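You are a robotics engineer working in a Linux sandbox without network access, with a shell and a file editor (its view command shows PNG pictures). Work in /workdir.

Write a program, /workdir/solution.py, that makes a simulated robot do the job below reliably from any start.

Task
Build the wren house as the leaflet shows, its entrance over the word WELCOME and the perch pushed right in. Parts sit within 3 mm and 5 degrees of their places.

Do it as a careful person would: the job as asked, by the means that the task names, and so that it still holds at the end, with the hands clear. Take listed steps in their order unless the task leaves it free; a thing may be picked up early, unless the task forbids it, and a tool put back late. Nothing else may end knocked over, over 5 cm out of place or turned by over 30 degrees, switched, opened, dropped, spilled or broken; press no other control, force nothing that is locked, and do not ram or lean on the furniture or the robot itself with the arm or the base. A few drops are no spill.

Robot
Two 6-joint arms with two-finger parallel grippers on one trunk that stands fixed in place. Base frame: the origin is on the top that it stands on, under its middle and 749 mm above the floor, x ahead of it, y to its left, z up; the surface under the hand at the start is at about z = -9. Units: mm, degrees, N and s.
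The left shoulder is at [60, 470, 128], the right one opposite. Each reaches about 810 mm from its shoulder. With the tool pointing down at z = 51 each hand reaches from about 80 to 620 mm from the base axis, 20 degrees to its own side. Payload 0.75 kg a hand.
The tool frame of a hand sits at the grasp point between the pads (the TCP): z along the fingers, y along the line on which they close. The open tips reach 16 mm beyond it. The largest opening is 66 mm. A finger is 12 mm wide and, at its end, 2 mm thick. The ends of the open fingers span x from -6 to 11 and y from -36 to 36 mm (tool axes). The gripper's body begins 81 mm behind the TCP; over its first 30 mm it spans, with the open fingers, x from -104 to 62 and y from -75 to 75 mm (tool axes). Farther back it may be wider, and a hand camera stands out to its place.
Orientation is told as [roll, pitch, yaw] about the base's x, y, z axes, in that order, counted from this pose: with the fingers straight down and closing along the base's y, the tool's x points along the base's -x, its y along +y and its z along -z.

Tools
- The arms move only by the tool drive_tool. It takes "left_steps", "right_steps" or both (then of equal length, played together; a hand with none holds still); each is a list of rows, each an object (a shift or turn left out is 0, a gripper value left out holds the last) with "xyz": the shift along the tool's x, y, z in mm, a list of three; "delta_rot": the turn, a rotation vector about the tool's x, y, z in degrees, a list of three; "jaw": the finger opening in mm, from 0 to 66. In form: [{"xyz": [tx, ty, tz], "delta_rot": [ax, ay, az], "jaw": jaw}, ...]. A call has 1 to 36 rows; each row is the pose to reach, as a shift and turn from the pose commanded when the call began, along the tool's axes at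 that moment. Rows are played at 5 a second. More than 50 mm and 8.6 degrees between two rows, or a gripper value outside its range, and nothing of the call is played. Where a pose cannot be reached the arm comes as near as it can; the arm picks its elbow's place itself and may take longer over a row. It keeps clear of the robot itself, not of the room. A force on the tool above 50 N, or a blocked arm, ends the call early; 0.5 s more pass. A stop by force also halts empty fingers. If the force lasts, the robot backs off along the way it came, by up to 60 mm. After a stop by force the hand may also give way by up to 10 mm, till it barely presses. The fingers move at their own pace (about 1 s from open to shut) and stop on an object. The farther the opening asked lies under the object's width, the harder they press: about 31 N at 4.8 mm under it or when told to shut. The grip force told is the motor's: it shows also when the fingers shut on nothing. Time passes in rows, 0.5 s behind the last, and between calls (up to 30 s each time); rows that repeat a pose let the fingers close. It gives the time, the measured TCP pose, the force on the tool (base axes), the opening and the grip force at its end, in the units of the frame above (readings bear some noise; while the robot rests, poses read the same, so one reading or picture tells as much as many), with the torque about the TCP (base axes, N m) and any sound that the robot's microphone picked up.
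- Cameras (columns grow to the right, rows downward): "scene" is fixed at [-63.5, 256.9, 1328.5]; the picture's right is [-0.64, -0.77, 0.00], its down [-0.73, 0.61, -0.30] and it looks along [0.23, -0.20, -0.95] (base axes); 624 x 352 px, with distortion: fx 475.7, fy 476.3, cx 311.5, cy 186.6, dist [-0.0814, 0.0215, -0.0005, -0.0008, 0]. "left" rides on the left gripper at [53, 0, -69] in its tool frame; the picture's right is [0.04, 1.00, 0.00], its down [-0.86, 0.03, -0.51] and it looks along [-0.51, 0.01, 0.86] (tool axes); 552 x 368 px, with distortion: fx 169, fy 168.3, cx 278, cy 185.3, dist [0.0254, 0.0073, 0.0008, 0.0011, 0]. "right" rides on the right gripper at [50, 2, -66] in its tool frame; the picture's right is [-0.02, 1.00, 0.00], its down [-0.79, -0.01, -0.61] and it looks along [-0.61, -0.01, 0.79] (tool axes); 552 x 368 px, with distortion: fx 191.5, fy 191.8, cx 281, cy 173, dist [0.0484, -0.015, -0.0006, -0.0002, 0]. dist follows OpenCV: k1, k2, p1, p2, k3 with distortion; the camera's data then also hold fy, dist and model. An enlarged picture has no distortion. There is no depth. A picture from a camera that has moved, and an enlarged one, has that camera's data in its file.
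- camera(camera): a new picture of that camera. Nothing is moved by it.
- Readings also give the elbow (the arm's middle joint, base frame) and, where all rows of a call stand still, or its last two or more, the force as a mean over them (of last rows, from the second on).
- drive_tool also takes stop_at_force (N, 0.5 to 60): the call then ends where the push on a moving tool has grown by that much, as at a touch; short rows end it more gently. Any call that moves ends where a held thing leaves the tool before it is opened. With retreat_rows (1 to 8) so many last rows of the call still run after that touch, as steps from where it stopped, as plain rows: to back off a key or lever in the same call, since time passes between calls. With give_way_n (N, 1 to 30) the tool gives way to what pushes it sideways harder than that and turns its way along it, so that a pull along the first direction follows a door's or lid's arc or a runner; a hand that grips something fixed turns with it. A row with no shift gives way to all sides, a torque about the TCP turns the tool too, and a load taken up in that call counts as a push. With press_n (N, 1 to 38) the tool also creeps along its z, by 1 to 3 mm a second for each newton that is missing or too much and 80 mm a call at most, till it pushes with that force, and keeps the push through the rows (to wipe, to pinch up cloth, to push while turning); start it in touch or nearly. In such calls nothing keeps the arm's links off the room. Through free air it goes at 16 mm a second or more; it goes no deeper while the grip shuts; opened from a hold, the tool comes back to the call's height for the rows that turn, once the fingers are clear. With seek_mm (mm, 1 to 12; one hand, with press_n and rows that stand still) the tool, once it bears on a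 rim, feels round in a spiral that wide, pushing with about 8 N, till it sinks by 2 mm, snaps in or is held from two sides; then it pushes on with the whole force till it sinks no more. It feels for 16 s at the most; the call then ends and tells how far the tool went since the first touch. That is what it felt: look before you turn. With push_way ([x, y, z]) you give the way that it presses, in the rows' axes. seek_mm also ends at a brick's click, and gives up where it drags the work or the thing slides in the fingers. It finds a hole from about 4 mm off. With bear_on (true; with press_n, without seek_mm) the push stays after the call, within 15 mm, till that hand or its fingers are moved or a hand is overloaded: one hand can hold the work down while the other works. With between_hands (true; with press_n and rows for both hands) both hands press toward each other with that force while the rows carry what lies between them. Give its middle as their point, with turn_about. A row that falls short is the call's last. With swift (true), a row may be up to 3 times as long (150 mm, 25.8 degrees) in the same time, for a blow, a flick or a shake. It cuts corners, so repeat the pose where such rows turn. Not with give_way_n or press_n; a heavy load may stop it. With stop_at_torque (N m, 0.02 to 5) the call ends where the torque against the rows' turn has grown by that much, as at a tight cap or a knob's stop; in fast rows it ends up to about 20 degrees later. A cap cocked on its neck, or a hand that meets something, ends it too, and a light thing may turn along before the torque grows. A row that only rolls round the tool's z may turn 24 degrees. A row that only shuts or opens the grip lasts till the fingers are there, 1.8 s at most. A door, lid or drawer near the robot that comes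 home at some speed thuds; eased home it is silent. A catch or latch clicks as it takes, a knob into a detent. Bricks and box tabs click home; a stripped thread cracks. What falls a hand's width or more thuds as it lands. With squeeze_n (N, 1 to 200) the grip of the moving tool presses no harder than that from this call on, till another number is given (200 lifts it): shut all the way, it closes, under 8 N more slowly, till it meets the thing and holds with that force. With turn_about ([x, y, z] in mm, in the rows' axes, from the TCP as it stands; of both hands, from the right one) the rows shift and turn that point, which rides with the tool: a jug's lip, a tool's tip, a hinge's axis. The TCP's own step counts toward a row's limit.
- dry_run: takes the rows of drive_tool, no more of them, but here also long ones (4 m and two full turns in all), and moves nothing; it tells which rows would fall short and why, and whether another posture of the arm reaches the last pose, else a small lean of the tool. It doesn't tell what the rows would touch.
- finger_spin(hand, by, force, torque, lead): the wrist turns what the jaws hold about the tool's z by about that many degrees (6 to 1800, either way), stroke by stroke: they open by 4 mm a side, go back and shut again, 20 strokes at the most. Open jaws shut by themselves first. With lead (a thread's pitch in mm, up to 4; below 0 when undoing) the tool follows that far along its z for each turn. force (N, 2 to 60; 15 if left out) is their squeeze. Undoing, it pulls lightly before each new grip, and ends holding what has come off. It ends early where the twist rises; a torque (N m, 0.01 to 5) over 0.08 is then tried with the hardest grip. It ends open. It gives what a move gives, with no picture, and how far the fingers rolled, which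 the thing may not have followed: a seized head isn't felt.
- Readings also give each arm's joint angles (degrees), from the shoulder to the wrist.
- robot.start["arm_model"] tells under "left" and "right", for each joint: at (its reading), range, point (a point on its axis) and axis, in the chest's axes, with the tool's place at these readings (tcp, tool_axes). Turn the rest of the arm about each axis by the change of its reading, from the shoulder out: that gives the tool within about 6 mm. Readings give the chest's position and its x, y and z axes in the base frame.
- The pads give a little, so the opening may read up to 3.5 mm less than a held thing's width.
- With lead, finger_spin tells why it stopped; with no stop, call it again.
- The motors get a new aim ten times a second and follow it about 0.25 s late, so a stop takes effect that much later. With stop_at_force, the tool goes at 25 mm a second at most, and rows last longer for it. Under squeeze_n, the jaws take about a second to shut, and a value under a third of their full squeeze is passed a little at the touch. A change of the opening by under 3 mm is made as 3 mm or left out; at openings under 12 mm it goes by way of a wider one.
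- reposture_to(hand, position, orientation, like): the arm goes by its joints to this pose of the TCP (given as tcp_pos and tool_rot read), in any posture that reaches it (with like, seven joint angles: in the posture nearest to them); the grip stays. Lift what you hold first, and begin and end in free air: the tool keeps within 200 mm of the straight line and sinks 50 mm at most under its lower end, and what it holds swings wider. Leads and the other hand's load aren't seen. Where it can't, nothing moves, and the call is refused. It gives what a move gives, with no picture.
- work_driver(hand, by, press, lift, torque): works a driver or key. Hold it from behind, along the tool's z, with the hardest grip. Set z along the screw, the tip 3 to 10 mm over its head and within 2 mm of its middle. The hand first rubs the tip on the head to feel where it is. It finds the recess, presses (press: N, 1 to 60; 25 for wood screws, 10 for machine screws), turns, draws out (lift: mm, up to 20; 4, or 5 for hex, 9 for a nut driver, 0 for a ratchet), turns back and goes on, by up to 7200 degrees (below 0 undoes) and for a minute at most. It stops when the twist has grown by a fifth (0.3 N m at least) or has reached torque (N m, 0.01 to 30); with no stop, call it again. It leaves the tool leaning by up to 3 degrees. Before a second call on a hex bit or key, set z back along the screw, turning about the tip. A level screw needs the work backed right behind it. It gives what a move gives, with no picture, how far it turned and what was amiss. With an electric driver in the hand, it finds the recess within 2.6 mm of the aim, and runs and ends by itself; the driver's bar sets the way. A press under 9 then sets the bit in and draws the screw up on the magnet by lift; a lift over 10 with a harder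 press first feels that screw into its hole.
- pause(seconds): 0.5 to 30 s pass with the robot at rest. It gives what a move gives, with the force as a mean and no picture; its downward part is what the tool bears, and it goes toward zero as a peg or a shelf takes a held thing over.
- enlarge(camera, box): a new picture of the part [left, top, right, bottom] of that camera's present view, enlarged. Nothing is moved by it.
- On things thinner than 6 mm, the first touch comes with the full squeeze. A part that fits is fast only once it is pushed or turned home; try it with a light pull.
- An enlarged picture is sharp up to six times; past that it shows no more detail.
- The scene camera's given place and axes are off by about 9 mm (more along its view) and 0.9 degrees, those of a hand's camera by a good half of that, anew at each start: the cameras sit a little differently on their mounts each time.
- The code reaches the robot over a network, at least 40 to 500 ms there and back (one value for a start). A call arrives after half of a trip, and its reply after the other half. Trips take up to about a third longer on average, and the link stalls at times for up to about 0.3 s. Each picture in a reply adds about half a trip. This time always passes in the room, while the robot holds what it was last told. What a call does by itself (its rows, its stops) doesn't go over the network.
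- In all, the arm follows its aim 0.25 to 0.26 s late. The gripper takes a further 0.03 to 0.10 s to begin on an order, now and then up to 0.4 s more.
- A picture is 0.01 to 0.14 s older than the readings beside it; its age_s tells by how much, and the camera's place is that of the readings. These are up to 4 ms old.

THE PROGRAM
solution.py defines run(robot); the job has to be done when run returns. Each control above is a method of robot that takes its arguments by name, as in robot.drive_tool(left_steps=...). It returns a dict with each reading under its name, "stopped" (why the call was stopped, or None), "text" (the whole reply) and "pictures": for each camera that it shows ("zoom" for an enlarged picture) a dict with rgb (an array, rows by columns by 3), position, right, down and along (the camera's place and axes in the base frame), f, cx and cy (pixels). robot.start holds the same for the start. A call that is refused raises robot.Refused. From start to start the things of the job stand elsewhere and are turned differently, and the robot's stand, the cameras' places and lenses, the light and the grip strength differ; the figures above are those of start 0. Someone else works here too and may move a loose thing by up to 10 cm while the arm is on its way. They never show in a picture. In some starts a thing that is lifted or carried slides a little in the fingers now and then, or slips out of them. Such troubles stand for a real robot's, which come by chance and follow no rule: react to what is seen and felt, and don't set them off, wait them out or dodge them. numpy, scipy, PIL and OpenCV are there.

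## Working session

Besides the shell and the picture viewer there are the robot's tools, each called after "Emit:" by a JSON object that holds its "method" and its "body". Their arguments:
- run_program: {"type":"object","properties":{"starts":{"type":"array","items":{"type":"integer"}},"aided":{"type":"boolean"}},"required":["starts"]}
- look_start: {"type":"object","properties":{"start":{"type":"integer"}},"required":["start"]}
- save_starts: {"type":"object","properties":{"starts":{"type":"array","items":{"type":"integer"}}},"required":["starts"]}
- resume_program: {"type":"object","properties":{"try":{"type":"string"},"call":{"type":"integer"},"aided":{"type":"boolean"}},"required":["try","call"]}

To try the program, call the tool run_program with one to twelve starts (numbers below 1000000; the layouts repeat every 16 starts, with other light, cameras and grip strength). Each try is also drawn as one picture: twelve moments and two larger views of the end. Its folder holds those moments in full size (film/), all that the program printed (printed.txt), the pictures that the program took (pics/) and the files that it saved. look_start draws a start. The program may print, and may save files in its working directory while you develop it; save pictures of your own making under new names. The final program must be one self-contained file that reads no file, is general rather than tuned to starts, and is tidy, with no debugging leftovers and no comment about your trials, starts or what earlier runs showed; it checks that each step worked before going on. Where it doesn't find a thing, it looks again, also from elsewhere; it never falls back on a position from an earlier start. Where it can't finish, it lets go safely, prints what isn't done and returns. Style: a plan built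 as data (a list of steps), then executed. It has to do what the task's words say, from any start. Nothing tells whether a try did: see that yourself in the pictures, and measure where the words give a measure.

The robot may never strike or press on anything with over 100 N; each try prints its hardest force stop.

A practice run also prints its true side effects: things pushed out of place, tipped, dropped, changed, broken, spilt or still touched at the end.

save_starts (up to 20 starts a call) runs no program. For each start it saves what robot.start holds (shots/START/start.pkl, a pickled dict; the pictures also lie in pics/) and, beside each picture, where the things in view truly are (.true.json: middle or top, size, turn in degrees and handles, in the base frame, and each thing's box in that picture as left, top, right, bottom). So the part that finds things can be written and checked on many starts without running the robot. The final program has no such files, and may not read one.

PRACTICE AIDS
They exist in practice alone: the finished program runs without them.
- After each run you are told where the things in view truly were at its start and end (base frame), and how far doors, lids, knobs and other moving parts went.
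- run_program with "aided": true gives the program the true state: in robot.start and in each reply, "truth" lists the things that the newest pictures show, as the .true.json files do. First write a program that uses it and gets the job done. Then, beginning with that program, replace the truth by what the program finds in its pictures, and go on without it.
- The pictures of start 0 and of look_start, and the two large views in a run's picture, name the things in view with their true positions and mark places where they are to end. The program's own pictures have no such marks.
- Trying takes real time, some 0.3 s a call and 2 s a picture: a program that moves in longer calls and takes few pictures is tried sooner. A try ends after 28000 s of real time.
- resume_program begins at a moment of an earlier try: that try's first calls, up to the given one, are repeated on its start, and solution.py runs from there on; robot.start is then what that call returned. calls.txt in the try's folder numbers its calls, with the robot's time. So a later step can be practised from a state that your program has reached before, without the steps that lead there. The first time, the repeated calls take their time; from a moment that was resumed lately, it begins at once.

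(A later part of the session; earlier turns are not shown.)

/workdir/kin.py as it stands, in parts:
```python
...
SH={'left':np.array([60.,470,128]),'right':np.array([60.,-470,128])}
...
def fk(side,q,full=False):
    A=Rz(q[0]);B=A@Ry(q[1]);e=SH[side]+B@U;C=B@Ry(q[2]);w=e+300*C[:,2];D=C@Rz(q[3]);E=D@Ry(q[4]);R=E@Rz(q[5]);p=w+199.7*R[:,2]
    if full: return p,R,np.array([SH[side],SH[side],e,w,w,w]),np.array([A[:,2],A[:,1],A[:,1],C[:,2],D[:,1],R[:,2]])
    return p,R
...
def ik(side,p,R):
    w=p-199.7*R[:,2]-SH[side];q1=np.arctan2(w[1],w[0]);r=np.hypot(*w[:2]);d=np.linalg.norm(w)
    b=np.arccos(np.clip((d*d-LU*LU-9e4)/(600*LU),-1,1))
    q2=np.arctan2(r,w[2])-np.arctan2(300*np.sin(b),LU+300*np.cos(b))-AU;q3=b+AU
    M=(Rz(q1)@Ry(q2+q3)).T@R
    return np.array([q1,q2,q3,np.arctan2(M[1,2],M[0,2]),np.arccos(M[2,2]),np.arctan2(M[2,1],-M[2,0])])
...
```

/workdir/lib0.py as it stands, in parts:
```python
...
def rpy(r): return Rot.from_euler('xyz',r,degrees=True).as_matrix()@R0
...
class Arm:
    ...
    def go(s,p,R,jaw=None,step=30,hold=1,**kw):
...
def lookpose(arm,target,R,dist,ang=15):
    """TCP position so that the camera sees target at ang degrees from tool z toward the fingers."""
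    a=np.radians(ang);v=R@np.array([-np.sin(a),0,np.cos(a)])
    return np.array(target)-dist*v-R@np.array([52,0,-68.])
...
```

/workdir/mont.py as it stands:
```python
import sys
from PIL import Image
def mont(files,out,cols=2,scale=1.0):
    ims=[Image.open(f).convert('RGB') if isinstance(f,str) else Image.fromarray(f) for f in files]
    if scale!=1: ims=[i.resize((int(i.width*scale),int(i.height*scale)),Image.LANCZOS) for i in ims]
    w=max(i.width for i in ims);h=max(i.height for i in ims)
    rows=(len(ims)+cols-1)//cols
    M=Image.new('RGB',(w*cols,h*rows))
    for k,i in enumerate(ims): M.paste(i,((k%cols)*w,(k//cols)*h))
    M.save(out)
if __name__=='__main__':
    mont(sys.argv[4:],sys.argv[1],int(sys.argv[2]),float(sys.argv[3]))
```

```bash
cd /workdir; mkdir -p src; cat > src/a_geom.py <<'EOF'
import numpy as np
import cv2
from scipy.spatial import ConvexHull
from scipy.spatial.transform import Rotation


# ---------------------------------------------------------------- poses

def unit(v):
    v = np.asarray(v, float)
    return v / np.maximum(np.linalg.norm(v, axis=-1, keepdims=True), 1e-12)


def rot(x=0., y=0., z=0.):
    """Rotation matrix of a rotation vector in degrees."""
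    return cv2.Rodrigues(np.radians([float(x), float(y), float(z)]))[0]


def rotvec(R):
    return Rotation.from_matrix(R[:3, :3]).as_rotvec(degrees=True)


def pose(p=(0, 0, 0), R=None):
    T = np.eye(4)
    T[:3, 3] = p
    if R is not None:
        T[:3, :3] = R
    return T


def shift(x=0., y=0., z=0.):
    return pose((x, y, z))


def turn(x=0., y=0., z=0.):
    return pose(R=rot(x, y, z))


def inv(T):
    return pose(-T[:3, :3].T @ T[:3, 3], T[:3, :3].T)


def apply(T, points):
    return np.asarray(points, float) @ T[:3, :3].T + T[:3, 3]


def nudge(T, d):
    """T shifted by d[:3] and turned about its own origin by d[3:], both in outer axes."""
    return pose(T[:3, 3] + d[:3], rot(*d[3:]) @ T[:3, :3])


def delta(A, B):
    """The nudge that takes A to B."""
    return np.r_[B[:3, 3] - A[:3, 3], rotvec(B[:3, :3] @ A[:3, :3].T)]


def apart(A, B):
    d = delta(A, B)
    return np.linalg.norm(d[:3]), np.linalg.norm(d[3:])


def moved(T, v):
    return pose(T[:3, 3] + v, T[:3, :3])


def heading(T):
    return np.degrees(np.arctan2(T[1, 0], T[0, 0]))


def wrap(degrees):
    return (degrees + 180.) % 360. - 180.


# ---------------------------------------------------------------- shapes

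def box(x0, x1, y0, y1, z0, z1):
    return np.array([(x, y, z) for x in (x0, x1) for y in (y0, y1) for z in (z0, z1)], float)


def ring(radius, z, sides):
    a = np.arange(sides) * 2 * np.pi / sides
    return np.c_[radius * np.cos(a), radius * np.sin(a), np.full(sides, z)]


def face_planes(points):
    equations = ConvexHull(points).equations
    return equations[np.unique(np.round(equations, 4) + 0., axis=0, return_index=True)[1]]


class Shape:
    """A solid made of convex pieces, with points sampled along all edges that can show in a picture."""

    STEP = 0.5

    def __init__(self, paint, pieces=()):
        self.paint = paint
        self.pieces = [(np.asarray(p, float), face_planes(p), paint) for p in pieces]
        self.rows = []
        for points, _, _ in self.pieces:
            self.add_piece_edges(points)

    def contains(self, points):
        return np.any([(points @ planes[:, :3].T + planes[:, 3]).max(-1) < 0 for _, planes, _ in self.pieces], 0)

    def add_edge(self, points, tangent, n1, n2, sharp, paint):
        rank = (np.arange(len(points)) * 0.6180339887 + 0.37 * len(self.rows)) % 1
        columns = [np.broadcast_to(c, points.shape) for c in (points, tangent, n1, n2)]
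        self.rows.append(np.c_[np.hstack(columns), np.full(len(points), sharp), np.full(len(points), paint), rank])

    def line(self, a, b):
        n = max(1, int(np.linalg.norm(b - a) / self.STEP))
        return a + np.outer((np.arange(n) + 0.5) / n, b - a)

    def add_piece_edges(self, points):
        hull = ConvexHull(points)
        for i, neighbours in enumerate(hull.neighbors):
            for k, j in enumerate(neighbours):
                n1, n2 = hull.equations[i, :3], hull.equations[j, :3]
                if j > i and n1 @ n2 < 0.999:
                    a, b = points[np.delete(hull.simplices[i], k)]
                    along, out = self.line(a, b), unit(n1 + n2)
                    beside = [along + 0.01 * n - 0.05 * unit(out - n * (out @ n)) for n in (n1, n2)]
                    free = ~self.contains(beside[0]) & ~self.contains(beside[1])
                    self.add_edge(along[free], unit(b - a), n1, n2, n1 @ n2 < 0.8, self.paint)

    def add_circle(self, T, radius, z, n1, n2, paint, sharp=True):
        """A round edge about T's z between two faces whose normals are given as (radial, axial)."""
        out = ring(1., 0., max(12, int(2 * np.pi * radius / self.STEP)))
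        R, up = T[:3, :3], np.array([0., 0., 1.])
        normals = [(out * n[0] + up * n[1]) @ R.T for n in (n1, n2)]
        self.add_edge(apply(T, out * radius + up * z), np.cross(up, out) @ R.T, *normals, sharp, paint)

    def add_lathe(self, T, profile, paint, rooted=False, sides=36):
        """A turned solid about T's z; profile lists (radius, z) from foot to head."""
        profile = np.array(profile, float)
        steps = unit(np.diff(profile, axis=0))
        normals = [(0., -1.)] + [(s[1], -s[0]) for s in steps] + [(0., 1.)]
        if rooted:
            normals[0] = normals[1]
        for k, (radius, z) in enumerate(profile):
            sharp = np.dot(normals[k], normals[k + 1]) < 0.3 or (rooted and k == 0)
            self.add_circle(T, radius, z, normals[k], normals[k + 1], paint, sharp)
        for (r0, z0), (r1, z1), n in zip(profile, profile[1:], normals[1:]):
            if z1 > z0:
                points = apply(T, np.vstack([ring(r0, z0, 10), ring(r1, z1, 10)]))
                self.pieces.append((points, face_planes(points), paint))
                for k, (a, b) in enumerate(zip(apply(T, ring(r0, z0, sides)), apply(T, ring(r1, z1, sides)))):
                    n1, n2 = (T[:3, :3] @ rot(z=(k + h) * 360 / sides) @ (n[0], 0, n[1]) for h in (-0.5, 0.5))
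                    self.add_edge(self.line(a, b), unit(b - a), n1, n2, False, paint)

    def done(self):
        rows = np.vstack(self.rows)
        self.points, self.tangents, self.n1, self.n2 = (rows[:, k:k + 3] for k in (0, 3, 6, 9))
        self.sharp, self.paints, self.rank = rows[:, 12] > 0, rows[:, 13].astype(int), rows[:, 14]
        corners = np.vstack([p for p, _, _ in self.pieces])
        self.hull = corners[ConvexHull(corners).vertices]
        self.middle = (corners.min(0) + corners.max(0)) / 2
        self.radius = np.linalg.norm(corners - self.middle, axis=1).max()
        return self
EOF
cat > pshapes.py <<'EOF'
exec(open('/workdir/src/a_geom.py').read())
WOOD,RED,WHITE,GREEN,CLAY,YELLOW,DOWEL,TRAY,TABLE,METAL=range(10)
P0=dict(fw=80,fl=90,ft=18,px=30,py0=-36,py1=76,ph=14,pr=3,
 gw=65,gt=8,ang=35,apex=128,nw=7.5,nz=108,gi=48,go=59,gd=5,s0=32,s1=73,gph=14,hz=78,hr=14,rr=20,qz=40,qr=4.2,
 bl=52.5,bt=5,bh=40,bc=1.0,sw=20,sl=80,st=9,sy=56,sr=3.8,
 rl=80,rt=7,rh=28,rn0=47.5,rn1=64.5,rnz=5,rpx=20,rph=14,
 cr0=12,cr1=10.5,cz=30,cr2=12,ch=36,ci=7,er=6,el=42,tr=4,tl=15)
def shapes(P):
    g=type('P',(),P);S={}
    def peg(s,T,h): s.add_lathe(T,[(g.pr,0),(g.pr,h-1.5),(g.pr-1.2,h)],DOWEL,rooted=True,sides=24)
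    def floor():
        s=Shape(WOOD,[box(-g.fw,g.fw,-g.fl,g.fl,-g.ft,0)])
        for x in(-g.px,g.px):
            for y in(g.py0,g.py1): peg(s,shift(x,y),g.ph)
        return s.done()
    def gable(ent):
        top=lambda x:g.apex-abs(x)*np.tan(np.radians(g.ang))
        def strip(x0,x1,y1): return [(x,y,z) for x in(x0,x1) for y in(-g.gt,y1) for z in(0,top(x))]
        pcs=[box(-g.nw,g.nw,-g.gt,g.gt,0,g.nz)]
        for k in(-1,1): pcs+=[strip(k*g.nw,k*g.gi,g.gt),strip(k*g.gi,k*g.go,g.gt-g.gd),strip(k*g.go,k*g.gw,g.gt)]
        s=Shape(RED,pcs)
        for k in(-1,1):
            for d in(g.s0,g.s1): peg(s,shift(z=g.apex)@turn(y=k*g.ang)@shift(k*d),g.gph)
        if ent:
            for k in(-1,1):
                for z,r in((g.hz,g.hr),(g.qz,g.qr)): s.add_circle(shift(z=z)@turn(x=90*k),r,g.gt,(0,1),(0,1),RED)
            s.add_circle(shift(z=g.hz)@turn(x=90),g.rr,g.gt+.05,(0,1),(0,1),RED)
        return s.done()
    def board(): return Shape(WHITE,[box(-g.bl,g.bl,-g.bt,g.bt,0,g.bh)]).done()
    def slat():
        s=Shape(GREEN,[box(-g.sw,g.sw,-g.sl,g.sl,0,g.st)])
        for y in(-g.sy,g.sy): s.add_circle(shift(y=y),g.sr,g.st,(0,1),(0,1),GREEN)
        return s.done()
    def beam():
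        xs=[-g.rl,-g.rn1,-g.rn0,g.rn0,g.rn1,g.rl]
        s=Shape(WHITE,[box(xs[i],xs[i+1],-g.rt,g.rt,g.rnz*(i%2),g.rh) for i in range(5)]);peg(s,shift(g.rpx,0,g.rh),g.rph);return s.done()
    def pot():
        s=Shape(CLAY);s.add_lathe(pose(),[(g.cr0,0),(g.cr1,g.cz),(g.cr2,g.cz),(g.cr2,g.ch)],CLAY);s.add_circle(pose(),g.ci,g.ch,(0,1),(0,1),CLAY);return s.done()
    def perch():
        s=Shape(YELLOW);s.add_lathe(pose(),[(g.er-1,-g.el),(g.er,1-g.el),(g.er,0),(g.tr,0),(g.tr,g.tl-1.5),(g.tr-1,g.tl)],YELLOW);return s.done()
    return dict(floor=floor,ent=lambda:gable(1),plain=lambda:gable(0),board=board,slat=slat,beam=beam,pot=pot,perch=perch)
EOF
cat > src/b_vision.py <<'EOF'


# ---------------------------------------------------------------- pictures

class Picture:
    """One picture with its lens data; frame is the camera's pose (right, down, along) as the robot tells it."""

    def __init__(self, data):
        self.rgb = np.ascontiguousarray(data["rgb"][..., :3])
        self.size = np.array(self.rgb.shape[1::-1])
        self.f = np.array([data["f"], data.get("fy", data["f"])], float)
        self.centre = np.array([data["cx"], data["cy"]], float) - 0.5
        self.dist = np.array(data.get("dist", np.zeros(5)), float)
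        u, _, vt = np.linalg.svd(np.c_[data["right"], data["down"], data["along"]])
        self.frame = pose(data["position"], u @ vt)
        self.tone = np.log(cv2.GaussianBlur(self.rgb.astype(np.float32), (0, 0), 0.7) + 40.)

    def project(self, points):
        """Pixels of points given in the camera's axes."""
        xy = points[..., :2] / np.maximum(points[..., 2:], 1.)
        if self.dist.any():
            k1, k2, p1, p2, k3 = self.dist
            x, y = np.moveaxis(np.clip(xy, -3, 3), -1, 0)
            r2 = np.minimum(x * x + y * y, 4.)
            xy = xy * (1 + r2 * (k1 + r2 * (k2 + r2 * k3)))[..., None] + np.stack(
                [2 * p1 * x * y + p2 * (r2 + 2 * x * x), p1 * (r2 + 2 * y * y) + 2 * p2 * x * y], -1)
        return xy * self.f + self.centre

    def shows(self, points, border=3):
        uv = self.project(points)
        return (points[..., 2] > 15) & np.all((uv > border) & (uv < self.size - 1 - border), -1)

    def sample(self, image, uv):
        flat = uv.reshape(-1, uv.shape[-2], 2).astype(np.float32)
        values = cv2.remap(image, flat, None, cv2.INTER_LINEAR, borderMode=cv2.BORDER_REPLICATE)
        return values.reshape(uv.shape[:-1] + image.shape[2:])
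EOF
cat > fitshape.py <<'EOF'
import pickle,glob,sys,json
from pshapes import *
exec(open('/workdir/src/b_vision.py').read())
from mont import mont
np.set_printoptions(suppress=True,linewidth=200,precision=2)
KIND={'wren house floor':'floor','entrance gable':'ent','plain gable':'plain','side board':'board','roof slat':'slat','ridge beam':'beam','chimney pot':'pot','perch':'perch'}
def truth_bodies(truth,S,scale=1.):
    out=[]
    for t in truth:
        k=KIND.get(t['name'])
        if not k: continue
        R=rot(z=t['yaw'])
        if k=='perch': R=R@rot(x=-90)
        out.append([k,pose(np.array(t['centre'])-R@S[k].middle*scale,R)])
    return out
def hidden(eye,pts,bodies,S):
    h=np.zeros(len(pts),bool)
    for k,T in bodies:
        s=S[k];e=apply(inv(T),eye);d=apply(inv(T),pts)-e;L=np.linalg.norm(d,axis=1);d=d/L[:,None]
        m=s.middle-e;t=d@m;near=np.flatnonzero((m@m-t*t<s.radius**2)&(t-s.radius<L)&~h)
        if not len(near): continue
        for _,pl,_ in s.pieces:
            a=pl[:,:3]@e+pl[:,3]+0.03;b=d[near]@pl[:,:3].T;b=np.where(abs(b)<1e-9,1e-9,b);tt=-a/b
            t0=np.where(b<0,tt,0).max(1);t1=np.where(b>0,tt,1e9).min(1)
            h[near]|=(t0<t1)&(t0<L[near]-.2)
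    return h
def samples(pic,C,i,bodies,S,spacing=5):
    k,T=bodies[i];s=S[k];M=inv(C)@T;P=apply(M,s.points);e=inv(M)[:3,3];v=unit(e-s.points)
    a=(v*s.n1).sum(1);b=(v*s.n2).sum(1)
    ok=((a*b<0)|(s.sharp&(np.minimum(a,b)>0.06)))&pic.shows(P)
    idx=np.flatnonzero(ok);P=P[idx];uv=pic.project(P);t=pic.project(P+.5*s.tangents[idx]@M[:3,:3].T)-uv;L=np.linalg.norm(t,axis=1)
    ok=s.rank[idx]<L/spacing;idx,uv,t=idx[ok],uv[ok],unit(t[ok])
    ok=~hidden(C[:3,3],apply(T,s.points[idx]),bodies,S)
    return idx[ok],uv[ok],np.c_[-t[ok,1],t[ok,0]]
def search(pic,uv,n,R):
    o=np.arange(-R-2,R+3);t=np.c_[n[:,1],-n[:,0]]
    g=uv[:,None]+o[None,:,None]*n[:,None]
    prof=sum(pic.sample(pic.tone,g+j*t[:,None]) for j in(-1.5,0,1.5))/3
    G=np.linalg.norm(prof[:,2:]-prof[:,:-2],axis=-1);l,c,r=G[:,:-2],G[:,1:-1],G[:,2:]
    pk=(c>l)&(c>=r)&(c>0.04);off=o[2:-2]+np.clip(.5*(l-r)/np.minimum(l-2*c+r,-1e-6),-.5,.5)
    w=pk*np.minimum(c,0.3)/0.3*np.exp(-.5*(off/(R*.6))**2)
    j=w.argmax(1);a=np.arange(len(uv))
    return off[a,j],(pk*np.minimum(c,0.15)/0.15)[a,j]
def draw(pic,C,bodies,S,z=2,spacing=4):
    im=cv2.resize(pic.rgb,None,fx=z,fy=z,interpolation=cv2.INTER_CUBIC)
    for i in range(len(bodies)):
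        idx,uv,n=samples(pic,C,i,bodies,S,spacing)
        for u in uv: cv2.circle(im,tuple(np.round(((u+.5)*z-.5)*16).astype(int)),14,(0,255,255),-1,cv2.LINE_AA,4)
    return im
def load(d,name):
    ps=[]
    for f in [f'{d}/z_{name}.pkl']+sorted(glob.glob(f'{d}/z_{name}_*.pkl')):
        r=pickle.load(open(f,'rb'));ps.append(Picture(list(r['pictures'].values())[0]))
    return ps
EOF
python3 - <<'EOF'
from fitshape import *
import time
t=time.time();S={k:f() for k,f in shapes(P0).items()};print(time.time()-t,{k:len(s.points) for k,s in S.items()})
bodies=truth_bodies(json.load(open('shots/11/pics/000_scene.true.json'))['things'],S)
d='runs/007_start11';ims=[]
for n in ['f0','g1','g3','s0','p0','r1']:
    p=load(d,n)[0];ims.append(draw(p,p.frame,bodies,S))
mont(ims,'/tmp/m.png',3,0.55)
EOF
```

```text
0.12752556800842285 {'floor': 5936, 'ent': 6621, 'plain': 5916, 'board': 1240, 'slat': 1766, 'beam': 2576, 'pot': 3260, 'perch': 4453}
```

View /tmp/m.png

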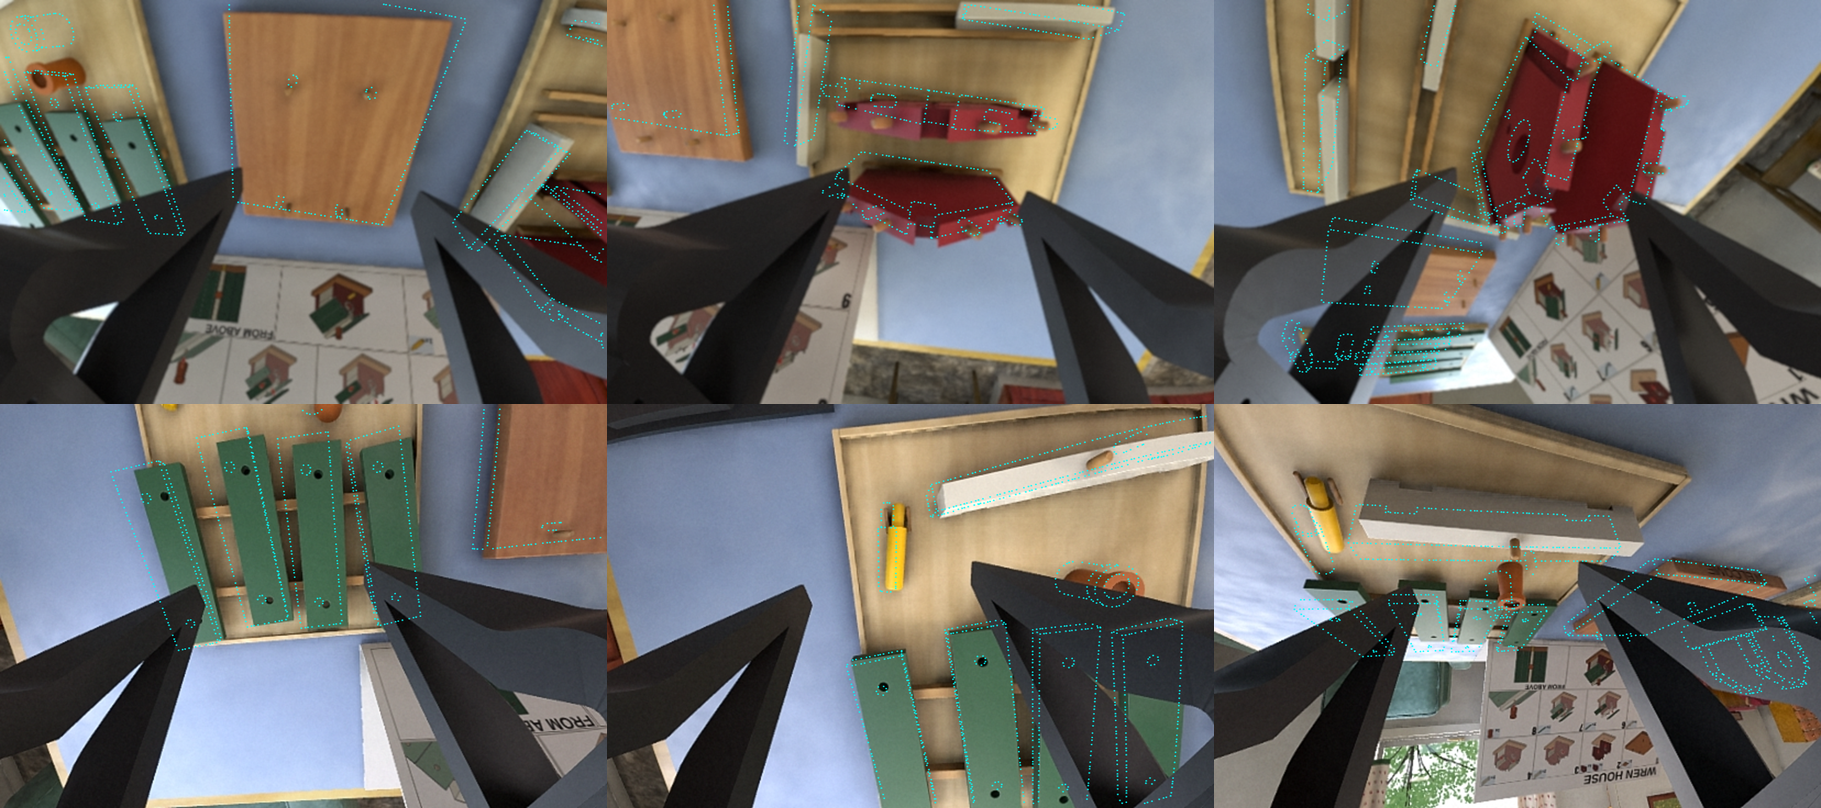

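```bash
cd /workdir; cat >> fitshape.py <<'EOF'
def sig(x): return 1/(1+np.exp(-np.clip(x,-30,30)))
def classes(pic):
    t=np.log(cv2.GaussianBlur(pic.rgb.astype(np.float32),(0,0),1)+8);a=t[...,0]-t[...,1];b=t[...,1]-t[...,2];l=t.max(-1)
    return {RED:sig((a-.45)/.08)*sig((a-1.8*b-.1)/.08),GREEN:sig((-a-.08)/.03)*sig((b+.04)/.02),WHITE:sig((.13-abs(a-.02))/.02)*sig((.27-b)/.03)*sig((b+.06)/.02)*sig((l-4.4)/.1),
      WOOD:sig((a-.27)/.03)*sig((b-.2)/.05)*sig((.6-a)/.05),YELLOW:sig((b-1.1)/.1),CLAY:sig((a-.55)/.05)*sig((b-.45)/.1)}
def fingermask(pic):
    g=cv2.GaussianBlur(pic.rgb,(0,0),1.5).astype(int);m=(g.max(-1)<85)&(g[...,0]-g[...,1]<10)&(g[...,1]-g[...,2]<7)
    m=cv2.morphologyEx(m.astype(np.uint8),cv2.MORPH_OPEN,np.ones((11,11)))
    return cv2.dilate(m,np.ones((15,15))).astype(np.float32)
def coarse(pic,C,bodies,S,sp=6,sr=3.5,only=None):
    cl=classes(pic);rng=np.random.default_rng(0);fm=fingermask(pic);mu=np.zeros(6);cov=np.diag([sp]*3+[sr]*3)**2.
    for blur in(8,6,4,3,2,1.5):
        Cc=nudge(C,mu);D=rng.multivariate_normal(mu,cov,500);Rs=Rotation.from_rotvec(D[:,3:],degrees=True).as_matrix()@C[:3,:3];sc=np.zeros(len(D))
        for i,(k,T) in enumerate(bodies):
            if only and k not in only: continue
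            idx,uv,n=samples(pic,Cc,i,bodies,S,8);s=S[k]
            v=unit(apply(inv(T),Cc[:3,3])-s.points[idx]);ok=((v*s.n1[idx]).sum(1)*(v*s.n2[idx]).sum(1)<0)&(s.paints[idx]==s.paint)
            idx,uv,n=idx[ok],uv[ok],n[ok]
            if not len(idx): continue
            o=pic.project(apply(inv(Cc)@T,s.points[idx]+.3*(s.n1[idx]+s.n2[idx])))-uv;n=n*np.sign((o*n).sum(1))[:,None]
            W=apply(T,s.points[idx]);Pc=np.einsum('hnj,hjk->hnk',W[None]-(C[:3,3]+D[:,None,:3]),Rs);U=pic.project(Pc)
            m=cv2.GaussianBlur(cl[s.paint].astype(np.float32),(0,0),blur*.6)
            sc+=((pic.sample(m,U-blur*n)-pic.sample(m,U+blur*n))*pic.shows(Pc)*(1-pic.sample(fm,U))).sum(1)
        b=D[np.argsort(-sc)[:30]];mu=b.mean(0);cov=np.cov(b.T)*1.3+np.eye(6)*.01
    return nudge(C,mu)
def bundle(views,bodies,P,free,Rs,planar=True,verbose=True):
    B0=[T.copy() for k,T in bodies];nb=len(bodies);nv=len(views)
    for R in Rs:
        mk=shapes(P);S={k:mk[k]() for k in set(k for k,T in bodies)};dS={}
        for name in free:
            mk=shapes({**P,name:P[name]+1e-4})
            for k in S:
                s=mk[k]()
                if s.points.shape==S[k].points.shape and abs(s.points-S[k].points).max()<1e-2: d=(s.points-S[k].points)/1e-4
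                else:
                    from scipy.spatial import cKDTree
                    d=(s.points[cKDTree(s.points).query(S[k].points)[1]]-S[k].points)/1e-4;d[abs(d).max(1)>20]=0
                if abs(d).max()>1e-3: dS[name,k]=d
        N=6*nv+6*nb+len(free);H=np.zeros((N,N));g=np.zeros(N);res=[]
        for vi,v in enumerate(views):
            C=v['C']
            for pic in v['pics']:
                fm=fingermask(pic);Rp=int(np.clip(R*(pic.f[0]/220)**.9,3,50))
                for i,(k,T) in enumerate(bodies):
                    idx,uv,n=samples(pic,C,i,bodies,S)
                    if len(idx)<4: continue
                    off,w=search(pic,uv,n,Rp);w=w*(1-pic.sample(fm,uv[None])[0])/(1+(off/max(.5,Rp/6))**2)
                    W=apply(T,S[k].points[idx]);iC=inv(C)
                    G=np.stack([((pic.project(apply(iC,W+.01*e))-uv)*n).sum(1)/.01 for e in np.eye(3)],1)
                    J=np.zeros((len(idx),N));J[:,6*vi:6*vi+6]=-np.c_[G,np.radians(np.cross(W-C[:3,3],G))]
                    J[:,6*nv+6*i:6*nv+6*i+6]=np.c_[G,np.radians(np.cross(W-T[:3,3],G))]
                    for j,name in enumerate(free):
                        if (name,k) in dS: J[:,6*nv+6*nb+j]=(G*(dS[name,k][idx]@T[:3,:3].T)).sum(1)
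                    H+=(J.T*w)@J;g+=J.T@(w*off);res+=list(abs(off[w>0]))
        pr=np.r_[np.tile([.02]*3+[.2]*3,nv),np.tile([5,5,50,1e5,1e5,5] if planar else [.1]*6,nb),np.full(len(free),.3)]
        for i in range(nb):
            if planar: g[6*nv+6*i:6*nv+6*i+6]+=pr[6*nv+6*i:6*nv+6*i+6]*delta(bodies[i][1],B0[i])
        H+=np.diag(pr);x=np.linalg.solve(H,g)
        for vi,v in enumerate(views): v['C']=nudge(v['C'],x[6*vi:6*vi+6])
        for i in range(nb): bodies[i][1]=nudge(bodies[i][1],x[6*nv+6*i:6*nv+6*i+6])
        for j,name in enumerate(free): P[name]+=x[6*nv+6*nb+j]
    sd=np.sqrt(np.diag(np.linalg.inv(H)))[6*nv+6*nb:]
    if verbose: print('res',np.median(res),' '.join('%s=%.2f(%.2f)'%(n,P[n],s) for n,s in zip(free,sd)))
EOF
python3 - <<'EOF'
from fitshape import *
P=dict(P0);S={k:f() for k,f in shapes(P).items()}
bodies=truth_bodies(json.load(open('shots/11/pics/000_scene.true.json'))['things'],S)
d='runs/007_start11';views=[]
for n in 'f0 f1 f2 f3 g0 g1 g2 g3 s0 s1 c0 c1 p0 r0 r1'.split():
    ps=load(d,n);views.append(dict(n=n,pics=ps,C=coarse(ps[0],ps[0].frame,bodies,S)))
bundle(views,bodies,P,[],[8,6])
free=[k for k in P if k not in('fw','bc')]
bundle(views,bodies,P,free,[8,8,6,5,4,3,2,2,1.5,1.5])
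pickle.dump((views,bodies,P),open('/tmp/ba.pkl','wb'))
S={k:f() for k,f in shapes(P).items()};V={v['n']:v for v in views}
for v in views: print(v['n'],delta(v['pics'][0].frame,v['C']))
mont([draw(V[n]['pics'][j],V[n]['C'],bodies,S) for n,j in [('f0',1),('g0',1),('g1',1),('g3',1),('g1',0),('s0',2),('c0',1),('p0',1),('r1',1)]],'/tmp/m.png',3,0.58)
EOF
```

```text
res 0.6492173075675964 
res 0.30814939737319946 fl=89.93(0.06) ft=16.14(0.10) px=30.32(0.05) py0=-40.40(0.10) py1=75.57(0.30) ph=12.49(0.09) pr=2.93(0.01) gw=65.61(0.07) gt=7.96(0.01) ang=34.95(0.02) apex=129.61(0.15) nw=7.30(0.02) nz=111.09(0.17) gi=48.44(0.05) go=59.05(0.06) gd=4.77(0.03) s0=31.64(0.04) s1=72.31(0.08) gph=12.00(0.03) hz=79.61(0.12) hr=13.76(0.02) rr=21.15(0.15) qz=41.82(0.17) qr=3.93(0.09) bl=52.30(0.09) bt=4.96(0.03) bh=41.03(0.11) sw=20.04(0.02) sl=80.34(0.08) st=8.54(0.04) sy=56.74(0.08) sr=3.61(0.03) rl=80.28(0.10) rt=6.84(0.01) rh=29.97(0.06) rn0=47.64(0.10) rn1=65.41(0.11) rnz=4.92(0.04) rpx=19.20(0.12) rph=14.78(1.30) cr0=11.99(0.02) cr1=9.67(0.04) cz=31.00(0.06) cr2=12.03(0.01) ch=36.02(0.06) ci=6.93(0.01) er=6.10(0.02) el=42.43(0.10) tr=4.07(0.03) tl=14.65(0.14)
f0 [-7.43  7.82  3.08 -0.25  0.76 -5.91]
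f1 [-5.75  7.46  5.08 -1.43  0.92 -5.9 ]
f2 [-6.68  7.64 -3.55  4.37  0.95 -3.84]
f3 [ 1.44 11.23  2.07  0.76  0.49 -5.64]
g0 [-6.67  7.78 -4.88  3.93  0.53 -3.73]
g1 [-8.15  7.12  4.01 -1.58  0.31 -5.59]
g2 [-6.95  8.38  5.73 -3.17  0.29 -5.37]
g3 [ 1.79  9.88  2.37  1.7   0.13 -5.17]
s0 [ 5.23 -2.52  4.97 -1.56  2.05  2.34]
s1 [ 5.29 -4.23  3.19 -3.05  1.31  1.05]
c0 [ 4.97 -1.98  2.68 -2.3   0.96  2.52]
c1 [ 6.2  -3.36  4.36 -1.48  1.98  2.67]
p0 [ 7.4  -2.14  5.46 -1.39  2.69  2.62]
r0 [ 5.74 -4.19  3.95 -2.07  1.5   2.41]
r1 [ 9.4  -3.56  3.09 -3.04 -1.11  0.33]
```

View /tmp/m.png

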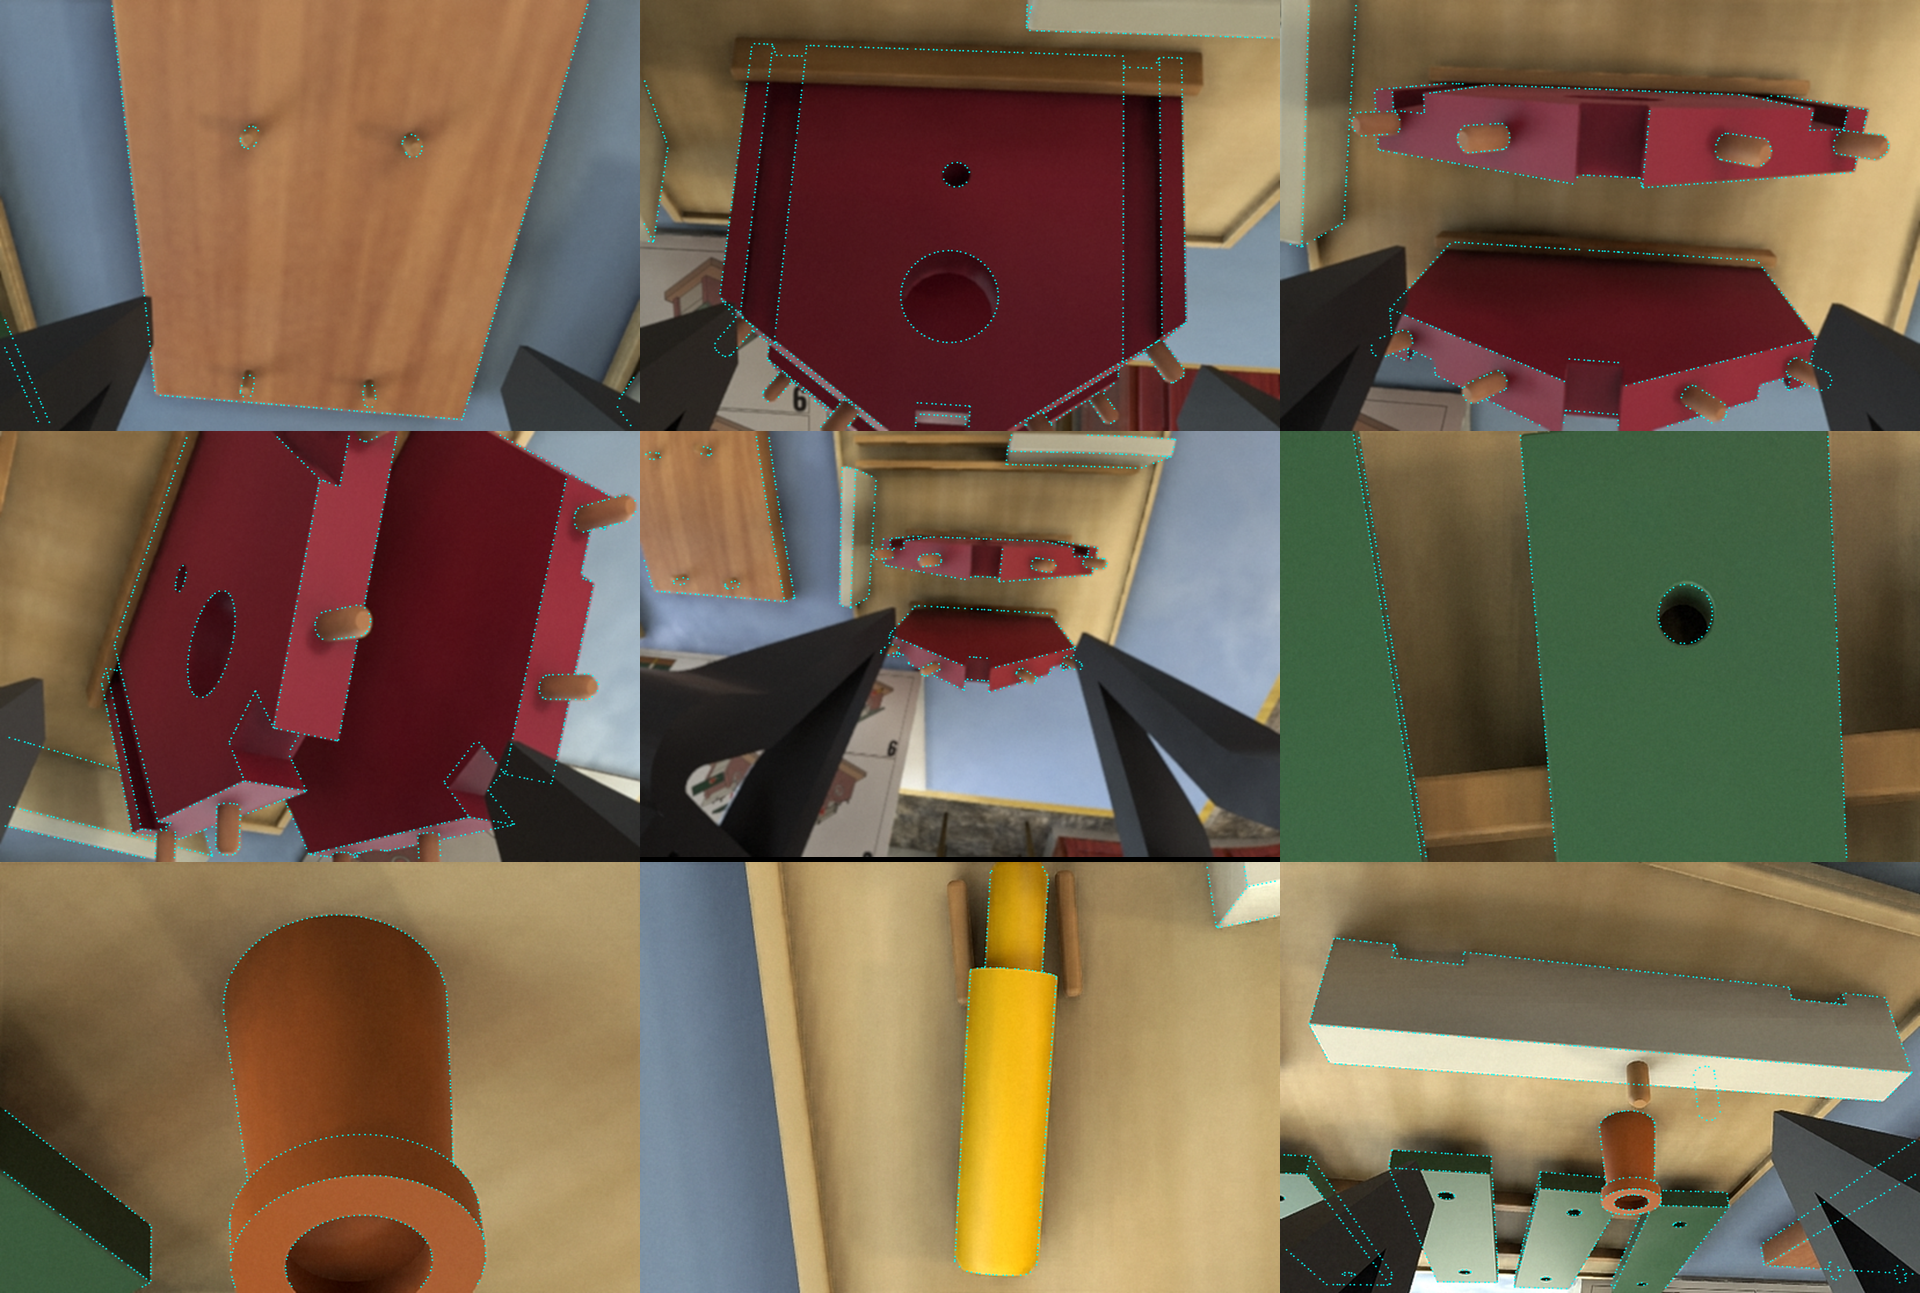

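```bash
cd /workdir; python3 - <<'EOF'
from fitshape import *
import kin
views,bodies,P=pickle.load(open('/tmp/ba.pkl','rb'))
P.update(ft=20,ph=12,rpx=0,rh=30,rph=12,py1=73,st=9,bh=40,sr=3.7)
for k in('apex','nz','hz','qz'):P[k]-=1.5
S={k:f() for k,f in shapes(P).items()}
b2=truth_bodies(json.load(open('shots/11/pics/000_scene.true.json'))['things'],S)
for b,c in zip(bodies,b2):
    b[1][2,3]=c[1][2,3]
for v in views: v['C']=coarse(v['pics'][0],v['C'],bodies,S,2,1)
bundle(views,bodies,P,[],[6,4,3])
free=[k for k in P if k not in('fw','bc','apex','ft','bh')]
bundle(views,bodies,P,free,[4,4,3,3,2,2,1.5,1.5,1.5,1.5])
pickle.dump((views,bodies,P),open('/tmp/ba2.pkl','wb'))
from scipy.optimize import least_squares
from lib0 import rpy
for side,names in(('left','fg'),('right','scpr')):
    D=[]
    for v in views:
        if v['n'][0] in names:
            r=pickle.load(open('runs/007_start11/m_%s.pkl'%v['n'],'rb'));T=pose(r[side+'_tcp_pos'],rpy(r[side+'_tool_rot']))
            D.append((v['pics'][0].frame,v['C'],inv(T)@v['pics'][0].frame))
    M=np.mean([d[2] for d in D],0);u,_,vt=np.linalg.svd(M[:3,:3]);M[:3,:3]=u@vt
    def res(x):
        o=[]
        for F,C,_ in D:
            T=F@inv(M);q=kin.ik(side,T[:3,3],T[:3,:3])
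            o.append(delta(pose(*kin.fk(side,q+np.radians(x[:6])))@nudge(M,x[6:12]),C)*[1,1,1,4,4,4])
        return np.r_[np.ravel(o),x*np.r_[[.2]*6,[.15]*3,[1]*3]]
    s=least_squares(res,np.zeros(12));print(side,s.x);print(s.fun[:-12].reshape(-1,6)/[1,1,1,4,4,4])
    for F,C,_ in D: print('   tcp err',delta(F@inv(M),C@inv(M)))
EOF
```

```text
res 0.4050959348678589 
res 0.2837429940700531 fl=89.69(0.06) px=30.09(0.05) py0=-41.59(0.10) py1=72.12(0.17) ph=12.38(0.08) pr=2.91(0.01) gw=65.86(0.05) gt=7.94(0.01) ang=34.99(0.02) nw=7.31(0.02) nz=111.90(0.03) gi=48.61(0.04) go=59.27(0.05) gd=4.81(0.03) s0=31.75(0.03) s1=72.55(0.06) gph=12.02(0.03) hz=77.91(0.05) hr=13.81(0.02) rr=21.03(0.15) qz=39.82(0.14) qr=3.96(0.09) bl=52.15(0.08) bt=4.95(0.03) sw=20.03(0.02) sl=80.33(0.09) st=8.53(0.04) sy=56.74(0.08) sr=3.60(0.03) rl=80.18(0.10) rt=6.82(0.01) rh=29.98(0.06) rn0=47.62(0.10) rn1=65.36(0.11) rnz=4.93(0.04) rpx=0.06(0.06) rph=12.11(0.05) cr0=11.98(0.02) cr1=9.64(0.04) cz=31.00(0.07) cr2=12.00(0.01) ch=36.02(0.06) ci=6.92(0.01) er=6.09(0.02) el=42.35(0.10) tr=4.07(0.03) tl=14.62(0.14)
left [ 0.29 -0.34  0.43 -0.71 -0.17  5.96  6.69  2.18 -2.01 -0.09  0.34  0.17]
[[ 0.02  0.59  0.62 -0.05  0.03 -0.12]
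 [ 1.14  0.6   0.6  -0.04  0.35 -0.02]
 [-1.88  0.19  0.29  0.04 -0.19 -0.22]
 [-0.18  1.21 -0.   -0.16  0.03 -0.05]
 [ 1.55 -1.    0.31  0.    0.07  0.14]
 [ 0.02 -0.61 -0.81  0.17 -0.11  0.05]
 [ 0.   -0.44 -0.8   0.16  0.02 -0.02]
 [ 0.18  0.75 -0.56 -0.08  0.07  0.1 ]]
   tcp err [-7.08  4.21  3.28 -0.41  0.91 -6.01]
   tcp err [-5.44  3.95  5.04 -1.67  1.14 -5.95]
   tcp err [-7.59  5.47 -3.8   4.24  0.82 -4.12]
   tcp err [-2.07  9.54  1.91  0.64  0.64 -5.78]
   tcp err [-6.26  4.46 -5.41  3.91  0.98 -3.78]
   tcp err [-7.49  2.6   2.81 -1.64  0.36 -5.62]
   tcp err [-6.12  3.15  4.8  -3.1   0.41 -5.4 ]
   tcp err [-1.96  8.74  0.25  1.57  0.3  -5.17]
right [-0.13  0.9  -1.25 -0.83  2.86 -1.82 -3.55 -0.84 -2.17  0.24  0.38 -0.07]
[[ 0.86  3.14  2.46 -0.31 -0.19  0.18]
 [ 0.65  0.52 -1.28  0.07  0.03  0.02]
 [ 1.28 -1.92 -1.94  0.3   0.14  0.03]
 [ 0.69  0.79  1.54  0.01  0.01  0.13]
 [ 1.86  1.67  0.79 -0.34  0.25  0.18]
 [ 0.43 -0.81  0.03  0.11 -0.02  0.05]
 [ 2.4  -2.64 -2.67  0.31  0.27 -0.01]]
   tcp err [ 2.63 -3.92  4.15 -1.72  2.04  2.39]
   tcp err [ 4.41 -5.66  1.84 -3.25  1.29  1.08]
   tcp err [ 1.69 -2.24 -0.53 -2.4   1.01  2.53]
   tcp err [ 3.69 -5.01  3.52 -1.53  1.96  2.72]
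   tcp err [ 4.04 -3.72  4.47 -1.4   2.66  2.67]
   tcp err [ 4.26 -6.13  3.18 -2.08  1.5   2.45]
   tcp err [10.11 -5.46  3.64 -3.09 -1.04  0.36]
```

```bash
cd /workdir
cp /tmp/ba2.pkl .; cat lib0.py kin.py | sed "s/^        print(s.side,'cmd'.*$/        pass/" > solution.py; cat >> solution.py <<'EOF'
def ok(side,p,R):
    q=ik(side,p,R);w=p-199.7*R[:,2]-SH[side];q=np.degrees(q)
    return np.linalg.norm(w)<585 and -90<q[1]<60 and q[2]<150 and 25<q[4]<118 and abs(q[3])<100 and abs(q[5])<160
def run(robot):
    A={s:Arm(robot,s) for s in('left','right')}
    rng=np.random.default_rng(1);log=[]
    def rec(a,tag):
        log.append((a.side,tag,a.cp.copy(),a.cR.copy(),{k:v for k,v in a.r.items() if k!='truth'},robot.camera(camera=a.side)['pictures'][a.side]))
    for s,k in(('left',1),('right',-1)): A[s].go([250,k*400,280],rpy([0,0,0]))
    for s,k in(('left',1),('right',-1)):
        a=A[s];n=0
        while n<24:
            R=rpy([rng.uniform(-25,25),rng.uniform(-35,25),rng.uniform(-50,110)*-k])
            p=lookpose(a,[rng.uniform(300,420),k*rng.uniform(-50,260),20],R,rng.uniform(230,380),20)
            if p[2]<(190 if k>0 else 120) or p[0]<150 or p[0]>450: continue
            w=Rot.from_matrix(a.cR.T@R).as_rotvec()
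            if not all(ok(s,a.cp+(p-a.cp)*t,a.cR@Rot.from_rotvec(w*t).as_matrix()) for t in np.linspace(0,1,12)): continue
            a.go(p,R,hold=2);rec(a,'big');n+=1
        p0=np.array([250,k*20,150.]);R=rpy([0,0,-k*20])
        a.go([280,k*150,220],rpy([0,0,-k*20]));a.go(p0,R);rec(a,'go')
        for j in range(24):
            sg=5 if j<12 else 2
            a.go(p0+rng.normal(0,sg,3),Rot.from_rotvec(rng.normal(0,0.004*sg,3)).as_matrix()@R);rec(a,'rnd')
        a.go([280,k*150,250],R);a.go([250,k*400,280],rpy([0,0,0]))
    pickle.dump(log,open('log.pkl','wb'))
EOF
```

```text
(no output)
```

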